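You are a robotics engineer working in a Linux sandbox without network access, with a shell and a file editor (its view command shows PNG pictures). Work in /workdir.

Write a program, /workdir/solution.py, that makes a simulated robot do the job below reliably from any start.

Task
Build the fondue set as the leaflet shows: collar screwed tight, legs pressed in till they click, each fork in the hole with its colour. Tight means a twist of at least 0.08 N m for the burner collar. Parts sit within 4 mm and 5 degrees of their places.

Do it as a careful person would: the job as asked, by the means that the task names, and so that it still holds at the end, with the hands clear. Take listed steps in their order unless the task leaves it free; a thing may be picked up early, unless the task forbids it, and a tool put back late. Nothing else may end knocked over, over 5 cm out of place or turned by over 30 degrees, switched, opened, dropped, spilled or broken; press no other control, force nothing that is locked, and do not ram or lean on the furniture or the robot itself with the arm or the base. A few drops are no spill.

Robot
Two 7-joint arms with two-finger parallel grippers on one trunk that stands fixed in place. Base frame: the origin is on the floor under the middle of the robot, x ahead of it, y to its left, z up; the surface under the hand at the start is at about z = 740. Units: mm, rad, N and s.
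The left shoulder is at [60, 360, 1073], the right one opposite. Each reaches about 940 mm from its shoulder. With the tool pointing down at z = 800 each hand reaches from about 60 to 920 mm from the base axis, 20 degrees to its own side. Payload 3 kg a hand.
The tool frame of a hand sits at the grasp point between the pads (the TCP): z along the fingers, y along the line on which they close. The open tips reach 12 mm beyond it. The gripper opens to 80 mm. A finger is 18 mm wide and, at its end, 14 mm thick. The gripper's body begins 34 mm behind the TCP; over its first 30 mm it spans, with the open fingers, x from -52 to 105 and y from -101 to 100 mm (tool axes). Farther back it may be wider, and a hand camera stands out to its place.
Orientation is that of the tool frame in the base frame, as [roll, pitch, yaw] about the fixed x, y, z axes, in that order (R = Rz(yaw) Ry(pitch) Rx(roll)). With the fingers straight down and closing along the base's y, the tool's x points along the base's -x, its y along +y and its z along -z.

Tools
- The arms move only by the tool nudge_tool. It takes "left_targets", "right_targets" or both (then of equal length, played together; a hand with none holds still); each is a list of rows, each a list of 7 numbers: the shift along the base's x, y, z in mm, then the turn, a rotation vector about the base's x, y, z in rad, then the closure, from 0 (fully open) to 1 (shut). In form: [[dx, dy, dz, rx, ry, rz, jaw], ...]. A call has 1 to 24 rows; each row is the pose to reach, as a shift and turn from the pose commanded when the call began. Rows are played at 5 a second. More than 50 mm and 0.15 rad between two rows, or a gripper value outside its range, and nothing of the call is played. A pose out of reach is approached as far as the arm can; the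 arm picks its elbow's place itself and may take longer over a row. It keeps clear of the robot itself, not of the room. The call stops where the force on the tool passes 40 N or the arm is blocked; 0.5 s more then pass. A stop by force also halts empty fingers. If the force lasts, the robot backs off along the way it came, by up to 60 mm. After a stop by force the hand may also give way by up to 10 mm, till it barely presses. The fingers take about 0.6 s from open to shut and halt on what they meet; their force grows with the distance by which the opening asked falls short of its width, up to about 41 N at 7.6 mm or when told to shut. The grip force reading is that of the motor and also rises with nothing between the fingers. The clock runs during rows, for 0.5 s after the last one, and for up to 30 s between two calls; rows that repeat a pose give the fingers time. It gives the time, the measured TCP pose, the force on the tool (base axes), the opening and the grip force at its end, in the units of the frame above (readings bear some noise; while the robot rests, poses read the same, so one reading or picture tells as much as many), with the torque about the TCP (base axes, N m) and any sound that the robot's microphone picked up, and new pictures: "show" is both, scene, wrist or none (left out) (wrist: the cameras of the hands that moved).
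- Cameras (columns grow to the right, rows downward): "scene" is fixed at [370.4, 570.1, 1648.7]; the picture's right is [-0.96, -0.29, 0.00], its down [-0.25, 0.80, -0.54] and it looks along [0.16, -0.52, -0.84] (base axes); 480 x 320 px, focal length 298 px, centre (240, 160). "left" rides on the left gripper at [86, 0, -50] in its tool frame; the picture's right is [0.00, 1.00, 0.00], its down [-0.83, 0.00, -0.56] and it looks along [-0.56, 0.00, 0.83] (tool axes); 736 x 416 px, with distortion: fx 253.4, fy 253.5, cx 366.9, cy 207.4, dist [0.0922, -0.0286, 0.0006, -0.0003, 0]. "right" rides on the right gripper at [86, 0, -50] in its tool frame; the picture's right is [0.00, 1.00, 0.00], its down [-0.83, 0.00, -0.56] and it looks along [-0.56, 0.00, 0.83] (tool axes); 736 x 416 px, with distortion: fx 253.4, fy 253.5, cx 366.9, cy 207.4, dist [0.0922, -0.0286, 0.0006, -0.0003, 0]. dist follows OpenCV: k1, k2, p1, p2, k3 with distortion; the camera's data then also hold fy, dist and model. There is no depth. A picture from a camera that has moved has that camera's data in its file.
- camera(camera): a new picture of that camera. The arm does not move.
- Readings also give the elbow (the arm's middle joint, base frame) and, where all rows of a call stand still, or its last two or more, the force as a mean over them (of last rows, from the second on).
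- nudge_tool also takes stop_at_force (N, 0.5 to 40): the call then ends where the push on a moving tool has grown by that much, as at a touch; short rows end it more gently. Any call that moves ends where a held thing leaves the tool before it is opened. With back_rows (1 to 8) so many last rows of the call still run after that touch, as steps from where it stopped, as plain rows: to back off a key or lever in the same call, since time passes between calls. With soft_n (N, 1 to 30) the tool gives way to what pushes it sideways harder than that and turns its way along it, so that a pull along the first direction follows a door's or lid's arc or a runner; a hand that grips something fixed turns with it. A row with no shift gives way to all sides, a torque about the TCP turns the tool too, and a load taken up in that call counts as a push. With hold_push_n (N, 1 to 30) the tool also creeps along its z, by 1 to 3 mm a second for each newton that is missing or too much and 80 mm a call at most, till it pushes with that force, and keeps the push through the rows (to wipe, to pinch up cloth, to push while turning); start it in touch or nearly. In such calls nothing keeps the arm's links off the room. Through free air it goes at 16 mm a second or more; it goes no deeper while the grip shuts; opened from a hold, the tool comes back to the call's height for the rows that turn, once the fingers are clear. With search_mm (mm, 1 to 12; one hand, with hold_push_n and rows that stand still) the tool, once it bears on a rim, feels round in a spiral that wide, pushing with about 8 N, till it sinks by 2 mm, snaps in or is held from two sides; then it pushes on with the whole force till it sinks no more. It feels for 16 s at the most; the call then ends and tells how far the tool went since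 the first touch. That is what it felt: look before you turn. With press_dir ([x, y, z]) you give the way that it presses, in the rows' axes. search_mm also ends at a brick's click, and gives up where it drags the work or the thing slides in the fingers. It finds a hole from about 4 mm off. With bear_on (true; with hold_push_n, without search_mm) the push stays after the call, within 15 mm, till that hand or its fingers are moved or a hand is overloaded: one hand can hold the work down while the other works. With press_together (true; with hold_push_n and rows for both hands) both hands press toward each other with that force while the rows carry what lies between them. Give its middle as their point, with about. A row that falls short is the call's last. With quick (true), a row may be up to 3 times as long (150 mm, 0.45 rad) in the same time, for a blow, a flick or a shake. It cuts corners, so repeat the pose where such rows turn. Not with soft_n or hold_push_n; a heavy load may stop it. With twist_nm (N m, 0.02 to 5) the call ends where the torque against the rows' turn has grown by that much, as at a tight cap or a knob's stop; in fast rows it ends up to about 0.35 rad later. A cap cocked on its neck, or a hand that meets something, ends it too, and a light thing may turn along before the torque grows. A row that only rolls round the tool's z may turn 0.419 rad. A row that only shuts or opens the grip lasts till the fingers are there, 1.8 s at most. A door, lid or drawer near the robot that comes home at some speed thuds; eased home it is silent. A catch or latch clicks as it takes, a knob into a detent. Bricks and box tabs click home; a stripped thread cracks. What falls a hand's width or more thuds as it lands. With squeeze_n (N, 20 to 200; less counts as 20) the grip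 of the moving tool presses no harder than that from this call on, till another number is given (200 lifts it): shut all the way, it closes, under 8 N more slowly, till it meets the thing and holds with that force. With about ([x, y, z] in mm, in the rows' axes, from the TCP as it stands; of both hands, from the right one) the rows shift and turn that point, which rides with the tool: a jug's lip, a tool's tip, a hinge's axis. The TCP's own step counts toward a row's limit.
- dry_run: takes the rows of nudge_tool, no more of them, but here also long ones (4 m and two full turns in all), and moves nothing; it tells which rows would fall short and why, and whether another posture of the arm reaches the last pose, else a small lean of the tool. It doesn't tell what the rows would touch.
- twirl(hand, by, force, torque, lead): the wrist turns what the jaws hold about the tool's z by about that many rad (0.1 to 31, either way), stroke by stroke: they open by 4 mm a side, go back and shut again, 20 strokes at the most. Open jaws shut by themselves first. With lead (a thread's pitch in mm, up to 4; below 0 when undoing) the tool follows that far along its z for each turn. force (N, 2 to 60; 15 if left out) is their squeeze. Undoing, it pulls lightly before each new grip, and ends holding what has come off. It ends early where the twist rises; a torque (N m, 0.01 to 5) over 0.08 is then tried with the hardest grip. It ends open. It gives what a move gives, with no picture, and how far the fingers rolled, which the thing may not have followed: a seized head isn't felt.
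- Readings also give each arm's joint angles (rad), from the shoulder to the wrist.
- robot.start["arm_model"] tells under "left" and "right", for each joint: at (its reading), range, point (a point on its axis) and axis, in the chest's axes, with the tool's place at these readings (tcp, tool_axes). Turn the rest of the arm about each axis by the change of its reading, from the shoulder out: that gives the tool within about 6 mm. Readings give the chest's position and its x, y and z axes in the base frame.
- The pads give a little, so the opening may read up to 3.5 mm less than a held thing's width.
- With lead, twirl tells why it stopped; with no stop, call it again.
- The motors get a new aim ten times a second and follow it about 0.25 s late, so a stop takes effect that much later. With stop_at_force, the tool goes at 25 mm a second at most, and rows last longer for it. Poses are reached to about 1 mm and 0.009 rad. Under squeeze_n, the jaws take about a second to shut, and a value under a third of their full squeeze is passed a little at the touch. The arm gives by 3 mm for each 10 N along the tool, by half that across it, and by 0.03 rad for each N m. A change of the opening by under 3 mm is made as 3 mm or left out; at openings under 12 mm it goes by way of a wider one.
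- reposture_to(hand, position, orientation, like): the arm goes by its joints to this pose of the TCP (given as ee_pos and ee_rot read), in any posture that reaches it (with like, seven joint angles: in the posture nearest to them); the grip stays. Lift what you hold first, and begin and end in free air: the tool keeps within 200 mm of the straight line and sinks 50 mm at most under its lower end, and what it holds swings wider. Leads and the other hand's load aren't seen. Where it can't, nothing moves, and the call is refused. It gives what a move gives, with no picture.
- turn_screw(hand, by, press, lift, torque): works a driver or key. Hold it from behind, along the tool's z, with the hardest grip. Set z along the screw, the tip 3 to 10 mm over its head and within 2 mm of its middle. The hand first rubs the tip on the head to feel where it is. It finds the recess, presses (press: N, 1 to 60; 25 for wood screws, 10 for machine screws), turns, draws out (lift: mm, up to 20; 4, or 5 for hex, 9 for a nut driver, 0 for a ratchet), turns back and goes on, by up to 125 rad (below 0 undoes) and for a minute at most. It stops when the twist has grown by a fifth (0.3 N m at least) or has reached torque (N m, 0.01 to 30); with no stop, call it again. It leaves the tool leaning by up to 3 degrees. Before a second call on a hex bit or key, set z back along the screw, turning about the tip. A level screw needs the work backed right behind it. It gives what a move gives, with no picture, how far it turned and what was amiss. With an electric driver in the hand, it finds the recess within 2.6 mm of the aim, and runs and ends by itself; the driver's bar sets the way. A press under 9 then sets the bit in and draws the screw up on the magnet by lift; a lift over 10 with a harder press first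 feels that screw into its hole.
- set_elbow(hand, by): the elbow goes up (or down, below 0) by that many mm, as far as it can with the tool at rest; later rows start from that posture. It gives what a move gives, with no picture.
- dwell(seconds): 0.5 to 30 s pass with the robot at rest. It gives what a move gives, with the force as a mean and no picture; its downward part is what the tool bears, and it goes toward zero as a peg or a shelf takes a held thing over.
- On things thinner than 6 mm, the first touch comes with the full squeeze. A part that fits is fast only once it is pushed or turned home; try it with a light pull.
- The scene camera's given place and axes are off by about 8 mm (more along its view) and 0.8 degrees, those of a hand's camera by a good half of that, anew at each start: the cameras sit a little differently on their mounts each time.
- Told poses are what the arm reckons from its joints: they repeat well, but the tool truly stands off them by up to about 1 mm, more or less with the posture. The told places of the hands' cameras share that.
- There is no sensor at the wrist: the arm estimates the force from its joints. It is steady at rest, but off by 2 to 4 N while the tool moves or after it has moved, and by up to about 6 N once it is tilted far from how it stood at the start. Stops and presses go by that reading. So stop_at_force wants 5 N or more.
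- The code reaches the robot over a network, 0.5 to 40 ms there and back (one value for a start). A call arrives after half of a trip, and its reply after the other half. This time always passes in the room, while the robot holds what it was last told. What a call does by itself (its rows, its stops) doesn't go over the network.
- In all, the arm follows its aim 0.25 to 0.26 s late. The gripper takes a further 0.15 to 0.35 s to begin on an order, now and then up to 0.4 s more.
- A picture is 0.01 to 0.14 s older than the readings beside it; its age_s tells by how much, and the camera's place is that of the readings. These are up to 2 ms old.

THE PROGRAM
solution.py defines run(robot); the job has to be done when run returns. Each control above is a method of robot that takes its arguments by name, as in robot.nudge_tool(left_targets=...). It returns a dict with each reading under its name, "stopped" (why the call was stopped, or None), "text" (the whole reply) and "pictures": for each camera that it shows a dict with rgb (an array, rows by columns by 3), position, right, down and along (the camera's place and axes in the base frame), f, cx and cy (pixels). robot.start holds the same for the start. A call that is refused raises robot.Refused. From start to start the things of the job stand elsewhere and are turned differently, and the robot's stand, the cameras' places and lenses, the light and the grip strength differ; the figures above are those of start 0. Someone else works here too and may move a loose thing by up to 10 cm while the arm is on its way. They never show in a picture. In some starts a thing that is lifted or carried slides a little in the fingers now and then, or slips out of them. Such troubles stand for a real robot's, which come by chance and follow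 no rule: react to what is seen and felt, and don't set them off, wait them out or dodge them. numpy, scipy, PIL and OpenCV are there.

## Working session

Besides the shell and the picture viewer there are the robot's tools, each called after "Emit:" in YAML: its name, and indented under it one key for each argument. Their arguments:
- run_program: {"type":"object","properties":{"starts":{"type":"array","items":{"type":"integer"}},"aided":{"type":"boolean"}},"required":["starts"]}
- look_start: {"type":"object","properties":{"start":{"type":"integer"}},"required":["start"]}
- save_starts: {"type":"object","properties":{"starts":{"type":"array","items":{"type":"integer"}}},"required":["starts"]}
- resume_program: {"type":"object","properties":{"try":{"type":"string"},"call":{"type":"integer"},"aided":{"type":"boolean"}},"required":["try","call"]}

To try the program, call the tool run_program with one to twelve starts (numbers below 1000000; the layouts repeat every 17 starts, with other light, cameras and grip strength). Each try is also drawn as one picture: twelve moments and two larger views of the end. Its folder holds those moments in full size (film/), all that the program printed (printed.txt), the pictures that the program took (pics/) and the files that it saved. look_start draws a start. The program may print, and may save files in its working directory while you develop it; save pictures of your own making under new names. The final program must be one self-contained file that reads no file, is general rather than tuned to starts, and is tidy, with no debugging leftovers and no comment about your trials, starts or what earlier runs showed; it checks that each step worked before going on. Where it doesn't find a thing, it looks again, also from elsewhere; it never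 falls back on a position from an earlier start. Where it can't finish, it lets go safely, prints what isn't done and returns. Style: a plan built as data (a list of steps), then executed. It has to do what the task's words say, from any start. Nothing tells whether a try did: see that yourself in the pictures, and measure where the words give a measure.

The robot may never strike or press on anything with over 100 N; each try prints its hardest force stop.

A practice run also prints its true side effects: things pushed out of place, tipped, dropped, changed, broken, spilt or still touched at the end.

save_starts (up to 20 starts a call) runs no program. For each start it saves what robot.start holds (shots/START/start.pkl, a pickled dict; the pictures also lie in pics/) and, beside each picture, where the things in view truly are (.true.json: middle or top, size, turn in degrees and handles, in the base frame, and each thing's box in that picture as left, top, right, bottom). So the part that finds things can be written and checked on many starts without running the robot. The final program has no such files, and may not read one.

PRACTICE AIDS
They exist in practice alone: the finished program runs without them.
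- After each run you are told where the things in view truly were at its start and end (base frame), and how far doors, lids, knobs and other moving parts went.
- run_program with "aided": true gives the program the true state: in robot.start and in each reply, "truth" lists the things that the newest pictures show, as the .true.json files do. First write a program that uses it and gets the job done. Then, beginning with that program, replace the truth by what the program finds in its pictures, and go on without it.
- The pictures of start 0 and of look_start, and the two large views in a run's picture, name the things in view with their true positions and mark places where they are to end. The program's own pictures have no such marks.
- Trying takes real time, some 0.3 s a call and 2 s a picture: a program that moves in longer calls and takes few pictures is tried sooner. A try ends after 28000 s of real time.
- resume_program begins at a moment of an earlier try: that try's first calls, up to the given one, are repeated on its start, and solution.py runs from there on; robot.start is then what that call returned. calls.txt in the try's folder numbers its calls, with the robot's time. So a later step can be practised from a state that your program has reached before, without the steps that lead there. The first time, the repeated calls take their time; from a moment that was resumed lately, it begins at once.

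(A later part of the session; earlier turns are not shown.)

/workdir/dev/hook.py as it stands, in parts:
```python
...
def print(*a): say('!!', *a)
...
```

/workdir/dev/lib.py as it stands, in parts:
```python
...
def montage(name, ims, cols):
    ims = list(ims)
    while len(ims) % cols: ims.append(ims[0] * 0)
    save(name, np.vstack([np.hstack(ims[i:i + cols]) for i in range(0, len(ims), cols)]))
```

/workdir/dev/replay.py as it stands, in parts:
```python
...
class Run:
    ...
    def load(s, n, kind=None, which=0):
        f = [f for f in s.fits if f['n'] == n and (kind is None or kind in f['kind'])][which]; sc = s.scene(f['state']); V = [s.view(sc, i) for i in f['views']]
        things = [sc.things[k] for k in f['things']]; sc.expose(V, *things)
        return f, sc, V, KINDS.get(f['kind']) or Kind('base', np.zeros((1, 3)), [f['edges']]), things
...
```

View /workdir/runs/048_start210/film.png

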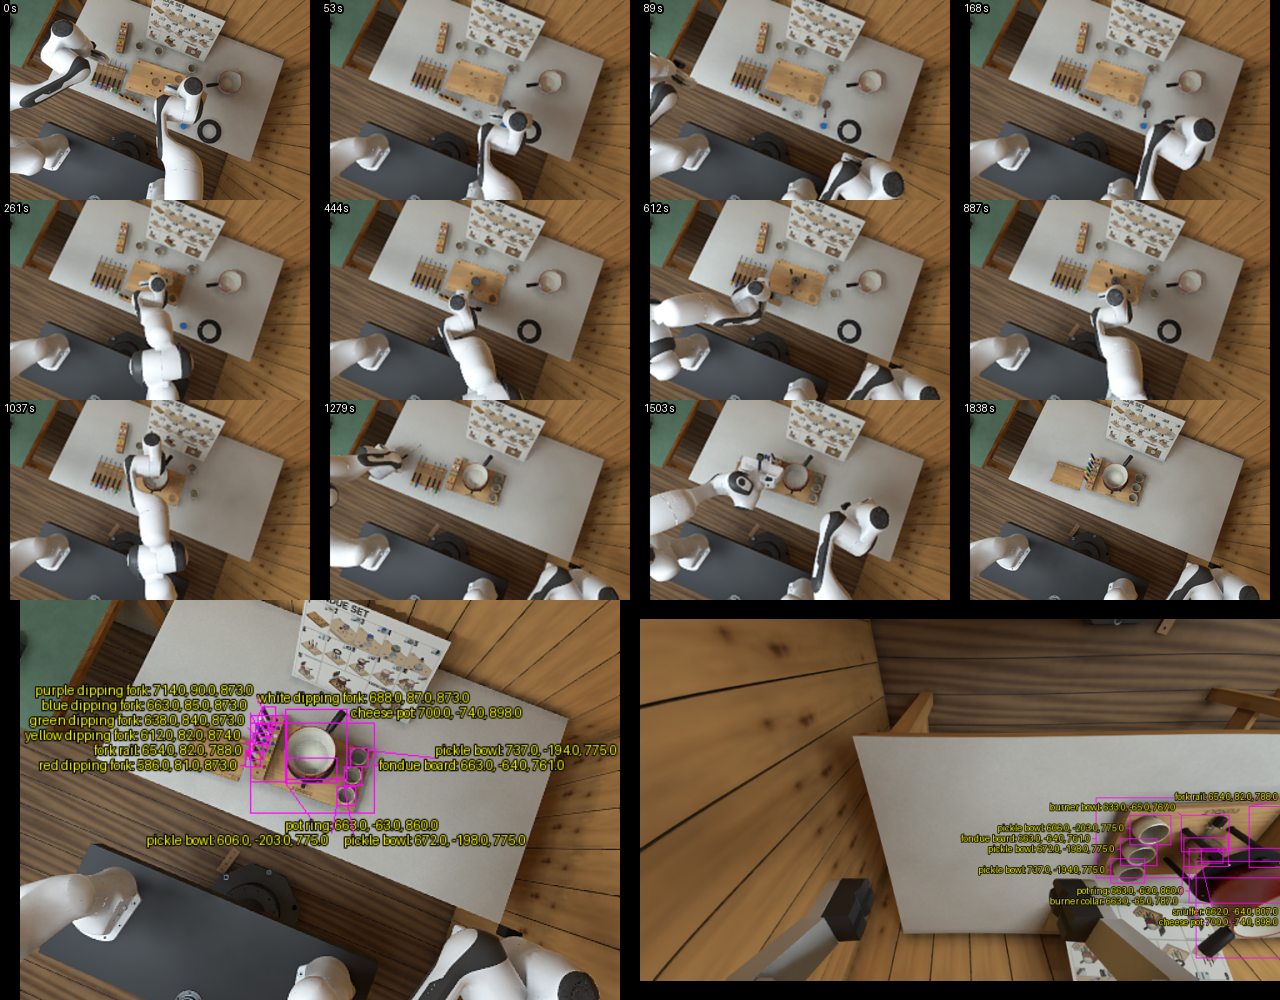

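```bash
cd /workdir; grep -v '    fit\|    search' runs/048_start210/log.txt | awk -F'[][]' '$2>=60 && $2<=440' | grep -v 'twirl' | cut -c1-190 | tail -75; ls runs/048_start210/film
```

```text
[118]   inserted at [0.75 0.18 0.42] F [2.4 1.2 0.6]
[121] === 1 fuel cup t=267 real=407
[121]   pick right [ 469. -331.  757.] cost 0.3 grip [ 0.  0. 37.] z [ 0.  0. -1.] q [ 0.07 -0.02 -0.    2.7   0.    0.46 -0.71]
[127] !! Mishap with the fuel cup: it is not where it was.
[135]     fallen fuel cup 2 160 0.29 [ 523. -389.  756.] 3 None
[139]     fallen fuel cup 3 30 0.31 [ 523. -389.  756.] 4 None
[139]   found again fuel cup [ 523.1 -389.3  758.3] lean 4 board [-159. -317.   -9.] None
[139]   pick right [ 523. -389.  758.] cost 0.8 grip [ 0.  0. 39.] z [ 0.3   0.   -0.96] q [-0.11  0.07  0.07  2.64  0.29  0.22 -0.58]
[147]   picked: op 42.9 F [ 1.6  1.3 -1.8] M [ 0.    0.19 -0.11]
[149]   GRIP changed [0.71 0.05 0.47] [ 0.04 -3.48 -0.54] op 42.9
[149]   insert
[156]    r {'stop_at_force': 7} [663.2 -63.6 798.5] F [ 2.7 -0.1 -1.4] op 42.9 | stopped in row 14 
[156]   inserted at [ 0.18 -0.08  0.48] F [ 2.7 -0.1 -1.4]
[159] === 2 burner collar t=346 real=508
[159]   pick right [ 468. -144.  753.] cost 0.4 grip [ 0.  0. 23.] z [ 0.  0. -1.] q [ 0.49  0.14  0.    2.53  0.    0.47 -0.56]
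[167]   picked: op 58.0 F [2.2 0.  0.1] M [-0.01  0.27 -0.01]
[169]   insert
[176]    r {'stop_at_force': 7} [663.9 -63.4 803.9] F [2.  0.1 0.3] op 58.1 | stopped in row 9 
[176]   inserted at [ 0.25 -0.58  5.03] F [2.  0.1 0.3]
[180] === 3 snuffer t=437 real=649
[180]   pick right [472. -62. 753.] cost 0.4 grip [ 0.  0. 24.] z [ 0.  0. -1.] q [ 0.62  0.24  0.    2.37 -0.    0.53 -1.21]
[190]   picked: op 15.8 F [ 1.1  1.  -0.4] M [-0.01  0.09 -0.06]
[192]   insert
[199]    r {'stop_at_force': 7} [662.5 -64.1 818.7] F [ 2.3  0.5 -0.7] op 15.8 | stopped in row 7 
[199]   inserted at [-1.01  1.05  0.4 ] F [ 2.3  0.5 -0.7]
[202]   pick right [858.  -5. 761.] cost 2.0 grip [ 0.  0. 40.] z [-0.52  0.   -0.85] q [ 0.29  1.12  0.21  1.   -0.19  0.49 -3.2 ]
[213]   picked: op 54.6 F [4.  2.3 0.5] M [ 0.    0.36 -0.06]
[215]   set down at [ 680. -315.  761.]
[223]    r {'stop_at_force': 6} [ 679.5 -314.3  780.6] F [ 3.5  4.  -0.2] op 54.6 | stopped in row 7 
[225] === 4 stand leg t=509 real=765
[225]   pick right [498.  -8. 801.] cost 0.5 grip [ 0.  0. 80.] z [ 0.  0. -1.] q [ 0.67  0.23  0.    2.16  0.    0.75 -0.89]
[235]   picked: op 13.0 F [2.4 0.3 0.6] M [ 0.01  0.22 -0.08]
[237]   insert
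[244]    r {'stop_at_force': 7} [706.2 -14.4 837.6] F [ 1.2  1.4 -1.4] op 13.0 | stopped in row 8 
[244]   inserted at [-0.32 -0.58  2.22] F [ 1.2  1.4 -1.4]
[245]    r {'hold_push_n': 30, 'press_dir': [0, 0, -1]} [706.2 -14.8 836.4] F [-9.7 -5.7 29.6] op 13.0 | heard: snap
[250] === 5 stand leg t=550 real=827
[250]   pick right [498.  28. 801.] cost 0.5 grip [ 0.  0. 80.] z [ 0.  0. -1.] q [ 0.72  0.29  0.    2.08  0.    0.78 -0.85]
[258]   picked: op 13.0 F [ 2.9 -0.6  0.9] M [0.11 0.42 0.  ]
[260]   insert
[267]    r {'stop_at_force': 7} [ 711.6 -105.9  837.1] F [ 0.8  1.1 -0.5] op 13.0 | stopped in row 7 
[267]   inserted at [-0.34 -0.67  1.99] F [ 0.8  1.1 -0.5]
[268]    r {'hold_push_n': 30, 'press_dir': [0, 0, -1]} [ 712.5 -105.4  836. ] F [-7.6 -2.9 29.4] op 13.0 | heard: snap
[273] === 6 stand leg t=585 real=883
[273]   pick left [498.  63. 801.] cost 0.4 grip [ 0.  0. 80.] z [ 0.  0. -1.] q [ 0.59  0.15  0.    2.28  0.    0.71 -0.72]
[288]   picked: op 12.9 F [-0.2  0.  -0.1] M [-0.11  0.34  0.06]
[290]   insert
[296]    l {'stop_at_force': 7} [615.8 -21.2 837.6] F [-0.4  0.2 -0.4] op 12.8 | stopped in row 7 
[296]   inserted at [-0.02 -0.    2.14] F [-0.4  0.2 -0.4]
[297]    l {'hold_push_n': 30, 'press_dir': [0, 0, -1]} [616.3 -21.9 836.2] F [-11.2   7.   29.5] op 12.8 | heard: snap
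[301] === 7 stand leg t=633 real=945
[301]   pick right [498.  99. 802.] cost 0.4 grip [ 0.  0. 80.] z [ 0.  0. -1.] q [ 0.81  0.42  0.    1.87  0.    0.85 -0.76]
[318]   picked: op 13.0 F [3.3 0.6 1.1] M [ 0.03  0.27 -0.19]
[320]   GRIP changed [ 0.06  0.01 15.34] [ 0.09 -0.72  0.08] op 11.9
[320]   insert
[321]    r {} [498.   99.1 905.9] F [ 1.4  1.4 -0.2] op 0.0 | stopped in row 5 (right hand): the held thing left the tool; the commanded pose is now the measured one
[322]    r {} [498.   99.1 905.9] F [ 1.6  1.5 -0.3] op 0.0 | heard: thud
[322] !! Mishap with the stand leg: it slipped out of the fingers.
[337]     fallen stand leg 2 160 0.34 [634.  93. 771.] 88 None
[341]     fallen stand leg 3 30 0.31 [633.  93. 772.] 89 None
[341]   found again stand leg [633.4  92.5 771.9] lean 90 board [-21. 158.   6.] None
[341]   pick right [633.  93. 772.] cost 5.3 grip [10.  0. 78.] z [-0.76 -0.   -0.64] q [ 0.93  0.62 -0.29  1.84 -1.1   0.27 -1.47]
[358] !! Mishap with the stand leg: it lies the other way round.
[359]   pick right [634.  92. 772.] cost 2.8 grip [ 7.  0. 78.] z [-1.  0. -0.] q [ 0.63  0.86  0.02  1.27 -0.02  1.02 -2.57]
[370]   picked: op 11.6 F [ 2.2  1.6 -1.2] M [-0.16  0.45 -0.02]
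[372]   insert
[389]    r {'stop_at_force': 7} [ 615.7 -117.6  843.8] F [6.3 0.5 2.9] op 11.6 | stopped in row 4 
[392]    r {'stop_at_force': 7} [ 616.2 -117.3  835.6] F [5.8 0.3 1.2] op 11.6 | stopped in row 8 
[392]   inserted at [-0.97  0.87  1.55] F [5.8 0.3 1.2]
[398] !! Mishap with the stand leg: it needs a better grip.
[398]   pick left [ 622. -111.  811.] cost 0.4 grip [ 0.  0. 80.] z [ 0.  0. -1.] q [ 0.7   0.71  0.    1.36 -0.01  1.06 -0.81]
[416]   picked: op 12.8 F [-3.2  0.2 -0.7] M [-0.22 -0.24  0.09]
[417]    l {'hold_push_n': 30, 'press_dir': [0, 0, -1]} [ 622.  -111.6  836.6] F [-13.7   9.   30.9] op 12.8 | heard: snap
[440] === 8 pot ring t=895 real=1249
[440]   pick right [ 500. -497.  749.] cost 0.3 grip [23. 55. 14.] z [ 0. -0. -1.] q [-0.19  0.09  0.    2.64 -0.01  0.41 -0.5 ]
00_0s.png
01_53s.png
02_89s.png
03_168s.png
04_261s.png
05_444s.png
06_612s.png
07_887s.png
08_1037s.png
09_1279s.png
10_1503s.png
11_1838s.png
```

```bash
cd /workdir/dev; cat > show.py <<'E'
from replay import *
R = Run(sys.argv[1]); a, b = int(sys.argv[2]), int(sys.argv[3]); ims = []
for n in sorted(R.pics):
    if a <= n <= b:
        im = cv2.imread(R.pics[n])[..., ::-1].copy(); cv2.putText(im, str(n), (10, 30), 0, 1, (0, 255, 0), 2); ims.append(cv2.resize(im, None, fx=.68, fy=.68))
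montage('a', ims[:12], 3)
E
python3 show.py 048_start210 314 372; sed -n 318,336p ../runs/048_start210/calls.txt; python3 - <<'E'
import pickle, numpy as np
L = pickle.load(open('/workdir/runs/048_start210/log.pkl', 'rb'))
for n in range(316, 340):
    r = L['reads'].get(n)
    if r: print(n, r['right_ee_pos'], r['right_opening'], r['right_ft_force'], r['left_ee_pos'])
print(L['states'][7][1]['low'])
E
```

```text
318 664.0 s nudge_tool
319 665.7 s nudge_tool
320 665.8 s camera
321 667.5 s nudge_tool
322 669.0 s nudge_tool
323 671.6 s nudge_tool
324 673.6 s nudge_tool
325 676.5 s nudge_tool
326 678.4 s reposture_to
327 681.2 s nudge_tool
328 684.7 s nudge_tool
329 686.9 s nudge_tool
330 688.5 s reposture_to
331 690.6 s nudge_tool
332 692.6 s nudge_tool
333 692.6 s camera
334 695.1 s nudge_tool
335 697.0 s nudge_tool
336 699.3 s nudge_tool
316 [498.2, 99.8, 828.0] 25.0 [3.4, 0.7, 1.1] [370.5, 620.6, 1100.3]
318 [498.1, 99.8, 828.0] 13.0 [3.3, 0.6, 1.1] [370.5, 620.6, 1100.3]
319 [498.4, 99.5, 863.0] 11.9 [4.3, 1.6, -2.2] [370.5, 620.6, 1100.3]
321 [498.0, 99.1, 905.9] 0.0 [1.4, 1.4, -0.2] [370.4, 620.6, 1100.3]
322 [498.0, 99.1, 905.9] 0.0 [1.6, 1.5, -0.3] [370.5, 620.6, 1100.3]
323 [492.4, 66.6, 1099.9] 0.0 [1.5, 1.0, 0.7] [370.5, 621.0, 1100.2]
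324 [451.1, -156.6, 1100.0] 0.0 [3.3, 4.2, 1.8] [370.5, 620.8, 1100.1]
325 [405.8, -412.5, 1100.9] 0.0 [2.0, 0.5, 1.4] [370.3, 620.7, 1100.3]
326 [405.8, -412.2, 1101.4] 0.0 [1.5, 0.2, 1.8] [370.5, 620.7, 1100.3]
327 [369.5, -605.6, 1099.6] 0.0 [2.9, 0.6, -1.7] [370.5, 620.6, 1100.3]
328 [369.6, -605.4, 1099.7] 0.0 [2.7, 1.8, -0.8] [420.6, 431.1, 1100.1]
329 [369.5, -605.8, 1099.6] 0.0 [2.5, 1.5, 0.1] [490.3, 175.6, 1100.4]
330 [369.5, -605.5, 1099.6] 0.0 [1.7, 1.6, 0.7] [490.7, 176.0, 1100.2]
331 [369.7, -605.3, 1099.6] 0.0 [1.6, 2.3, 0.4] [497.6, 144.6, 974.0]
332 [369.7, -605.2, 1099.7] 0.0 [1.6, 2.3, 0.5] [497.6, 144.6, 974.1]
334 [369.7, -605.2, 1099.6] 0.0 [1.5, 2.3, 0.7] [513.0, 128.9, 974.1]
335 [369.6, -605.2, 1099.7] 0.0 [1.4, 2.4, 1.2] [531.4, 110.9, 974.0]
336 [369.6, -605.2, 1099.6] 0.0 [1.3, 2.2, 1.2] [543.3, 98.0, 973.8]
338 [369.7, -605.2, 1099.7] 0.0 [1.6, 2.1, 0.9] [582.0, 99.9, 974.3]
339 [369.7, -605.2, 1099.7] 0.0 [1.9, 1.6, 0.2] [620.9, 100.5, 973.8]
[ 420. -795.]
```

View /workdir/tmp/a.png

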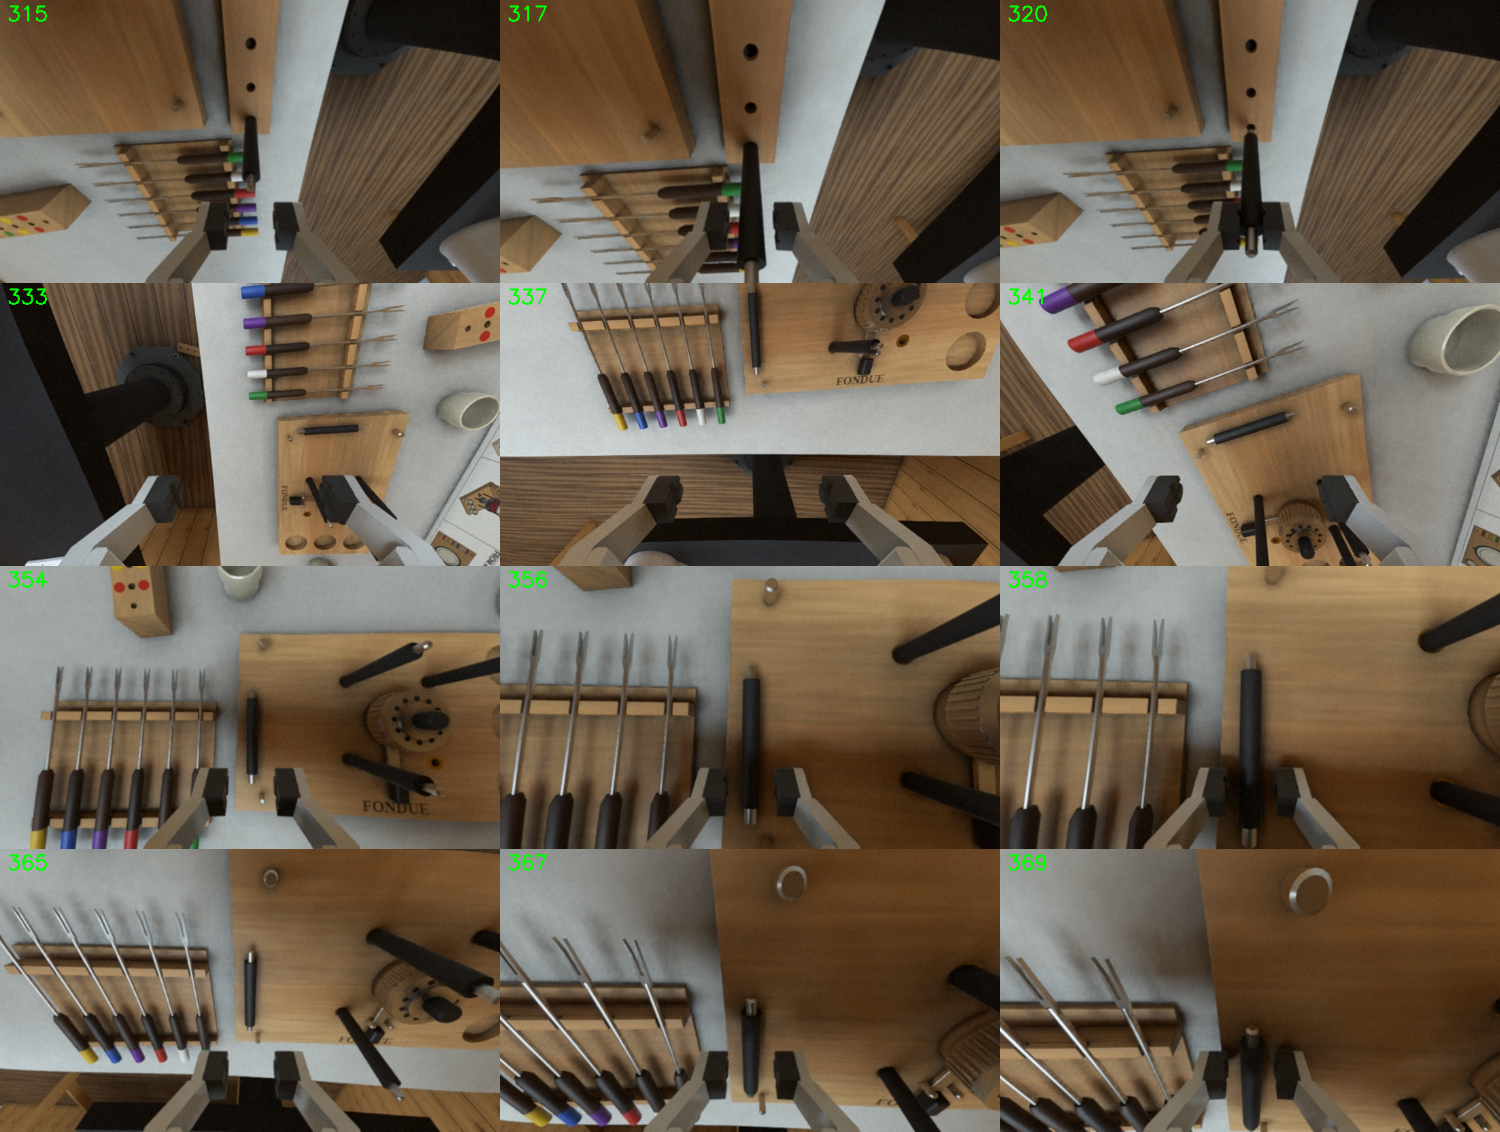

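```bash
cd /workdir; ls runs | cut -c1-3 | uniq -c | tr '\n' ' '; echo; for r in runs/0[34]*; do [ -f $r/log.txt ] && awk -v r=$r '/===/{k=$4" "$5} /picked:/{p=$1} /GRIP changed/{ s=$0; gsub(/[][]/," ",s); split(s,a," "); if (a[4]^2+a[6]^2>36) print r, k, "picked", p, $0}  /slipped/ && !d {print r, k, "picked", p, $1, "SLIPPED"} /DROP/{d=1} /picked:/{d=0}' $r/log.txt; done | sed 's/runs\///; s/GRIP changed//' | cut -c1-130 | grep -v '^04[567]' | tail -120
```

```text
      1 002       1 003       1 004       1 005       9 006       8 007       1 008       1 009       1 010       1 011       1 012       1 013       1 014       1 015       1 016       1 017       1 018       1 019       1 020       1 021       1 022      12 023       6 024       4 025       4 026       6 027       1 028       1 029       1 030       6 031       4 032       9 033       6 034      10 035       8 037       8 038       8 039       8 040       1 041       8 042      12 043      12 044       4 045      12 046       8 047      12 048 
031_start44 stand leg picked [194] [195] SLIPPED
031_start45 cheese pot picked [390] [394] SLIPPED
032_start45 pot ring picked [186] [188] SLIPPED
033_start50 fuel cup picked [99] [105] SLIPPED
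033_start50 stand leg picked [310] [312]    [ 0.26 -0.15 23.63] [ 0.67 -0.98  0.01] op 11.6
033_start52 pot ring picked [331] [335] SLIPPED
033_start62 stand leg picked [242] [244]    [ 0.67  0.39 30.39] [-0.17 -2.9   0.02] op 11.0
033_start62 stand leg picked [360] [361] SLIPPED
033_start62 stand leg picked [392] [393] SLIPPED
033_start62 yellow fork picked [919] [921] SLIPPED
035_start100 purple fork picked [557] [559] SLIPPED
035_start89 pot ring picked [337] [341] SLIPPED
035_start89 cheese pot picked [387] [389] SLIPPED
035_start91 white fork picked [583] [587] SLIPPED
035_start92 cheese pot picked [409] [411] SLIPPED
035_start93 pickle bowl picked [799] [803] SLIPPED
035_start95 pot ring picked [342] [354] SLIPPED
035_start95 purple fork picked [580] [584] SLIPPED
037_start103 fork rail picked [70] [72] SLIPPED
037_start103 blue fork picked [277] [281] SLIPPED
037_start104 red fork picked [393] [402] SLIPPED
037_start108 fork rail picked [81] [83] SLIPPED
037_start110 blue fork picked [285] [287] SLIPPED
037_start111 red fork picked [432] [434] SLIPPED
038_start104 white fork picked [194] [199] SLIPPED
038_start108 fork rail picked [86] [90] SLIPPED
038_start108 green fork picked [432] [434] SLIPPED
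039_start102 white fork picked [164] [168] SLIPPED
039_start102 white fork picked [215] [226] SLIPPED
039_start109 red fork picked [401] [403] SLIPPED
039_start110 blue fork picked [300] [306] SLIPPED
039_start112 white fork picked [181] [185] SLIPPED
040_start102 fork rail picked [80] [84] SLIPPED
040_start109 fork rail picked [94] [96] SLIPPED
040_start109 red fork picked [448] [452] SLIPPED
040_start110 blue fork picked [305] [309] SLIPPED
042_start111 blue fork picked [257] [259] SLIPPED
043_start109 blue fork picked [219] [223] SLIPPED
043_start109 green fork picked [251] [253] SLIPPED
043_start110 white fork picked [229] [233] SLIPPED
043_start112 green fork picked [280] [282] SLIPPED
043_start120 purple fork picked [118] [122] SLIPPED
044_start124 red fork picked [831] [835] SLIPPED
044_start125 pot ring picked [311] [316] SLIPPED
044_start127 snuffer t=311 picked [148] [152] SLIPPED
044_start127 purple fork picked [526] [530] SLIPPED
044_start130 fuel cup picked [117] [121] SLIPPED
044_start130 pickle bowl picked [648] [652] SLIPPED
044_start132 purple fork picked [574] [578] SLIPPED
044_start132 red fork picked [868] [873] SLIPPED
044_start134 stand leg picked [281] [283]    [-0.07 -0.1  29.87] [ 0.32 -7.74  1.19] op 11.8
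048_start201 white fork picked [626] [628] SLIPPED
048_start201 white fork picked [648] [650] SLIPPED
048_start201 red fork picked [896] [904] SLIPPED
048_start202 burner collar picked [126] [128] SLIPPED
048_start202 snuffer t=374 picked [281] [286] SLIPPED
048_start206 stand leg picked [241] [243]    [ 0.56  0.04 16.64] [ 0.12 -0.65  0.07] op 11.8
048_start206 stand leg picked [241] [248]    [-0.25 -0.02 20.83] [ 0.03 -0.12  0.  ] op 11.8
048_start206 stand leg picked [241] [268]    [ -1.1   -0.16 -22.16] [-0.18  3.59 -0.35] op 11.8
048_start206 stand leg picked [241] [271]    [-0.65 -0.05 19.28] [0.04 0.21 0.03] op 11.8
048_start206 stand leg picked [241] [274]    [ -0.12  -0.04 -18.85] [-0.05  0.18 -0.  ] op 11.8
048_start207 fuel cup picked [108] [112] SLIPPED
048_start207 pickle bowl picked [432] [436] SLIPPED
048_start208 snuffer t=365 picked [184] [186] SLIPPED
048_start208 pot ring picked [378] [380] SLIPPED
048_start208 fork rail picked [557] [561] SLIPPED
048_start210 burner bowl picked [82] [86] SLIPPED
048_start210 stand leg picked [318] [320]    [ 0.06  0.01 15.34] [ 0.09 -0.72  0.08] op 11.9
048_start210 stand leg picked [318] [322] SLIPPED
048_start210 pot ring picked [450] [452] SLIPPED
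```

```bash
cd /workdir; grep -v '    fit\|    search' runs/048_start207/log.txt | awk -F'[][]' '($2>=180 && $2<=230) || $2>=415' | cut -c1-190; cd dev; python3 show.py 048_start207 424 463
```

```text
[183]    r {'stop_at_force': 7} [ 663.9 -199.1  822.1] F [-1.5  0.   0. ] op 16.0 | stopped in row 7 
[183]   inserted at [-0.64 -0.54  0.61] F [-1.5  0.   0. ]
[186]   pick right [ 862. -232.  762.] cost 1.0 grip [ 0.  0. 39.] z [ 0.3   0.   -0.96] q [ 0.11  0.97  0.03  1.14  0.22  0.81 -0.79]
[195]   picked: op 54.2 F [-1.3 -0.9  0.6] M [0.03 0.   0.11]
[197]   set down at [ 680. -455.  762.]
[202]    r {'stop_at_force': 6} [ 680.1 -455.8  779.9] F [-0.6  0.2 -0.1] op 54.2 | stopped in row 6 
[204]   pick right [ 827. -100.  762.] cost 1.1 grip [ 0.  0. 39.] z [ 0.3   0.   -0.96] q [ 0.29  0.94  0.02  1.2   0.17  0.75 -0.59]
[213]   picked: op 53.0 F [-1.1 -0.9 -0.2] M [-0.1  -0.11  0.11]
[215]   set down at [ 785. -455.  762.]
[220]    r {'stop_at_force': 6} [ 785.9 -454.7  780.2] F [-0.2  0.2  0. ] op 53.0 | stopped in row 7 
[222] === 4 stand leg t=468 real=697
[222]   pick right [ 486. -109.  802.] cost 0.4 grip [ 0.  0. 80.] z [ 0.  0. -1.] q [ 0.53  0.06  0.    2.4   0.    0.68 -0.79]
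[417]    r {'stop_at_force': 7} [ 718.8 -355.5  793.8] F [ 0.2 -0.9  0.3] op 3.5 | stopped in row 8 
[417]   inserted at [-0.32 -0.53  1.51] F [ 0.2 -0.9  0.3]
[420] === 12 pickle bowl t=784 real=1187
[420]   pick right [802.  38. 762.] cost 1.3 grip [ 0.  0. 39.] z [ 0.3   0.   -0.96] q [ 0.49  1.08  0.    0.95  0.01  0.81 -0.04]
[432]   picked: op 55.0 F [-1.  -0.1  0.9] M [-0.03 -0.16 -0.03]
[434]   insert
[435]    r {} [799.7  38.  966.7] F [-0.9  0.  -0.7] op 0.0 | heard: thud / stopped in row 8 (right hand): the held thing left the tool; the commanded pose is now the measured one
[436] !! Mishap with the pickle bowl: it slipped out of the fingers.
[451]     fallen pickle bowl 2 160 0.12 [841. -48. 763.] 176 None
[463]     fallen pickle bowl 3 30 0.13 [841. -49. 762.] 177 None
[463]   found again pickle bowl [841.  -48.9 763.1] lean 178 board [178. 150.  -4.] None
[463]   rescue pickle bowl
[463] !! Mishap with the pickle bowl: no hand can take it.
[463]   rescue pickle bowl
[463] !! Mishap with the pickle bowl: no hand can take it.
[463] !! Stopped, because no hand can take it. Not done: set the pickle bowls into the board; set the fork rail on its pins; stand each fork in the hole of its colour; look the set over
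[468] END rss=396 t=914 real=1351
```

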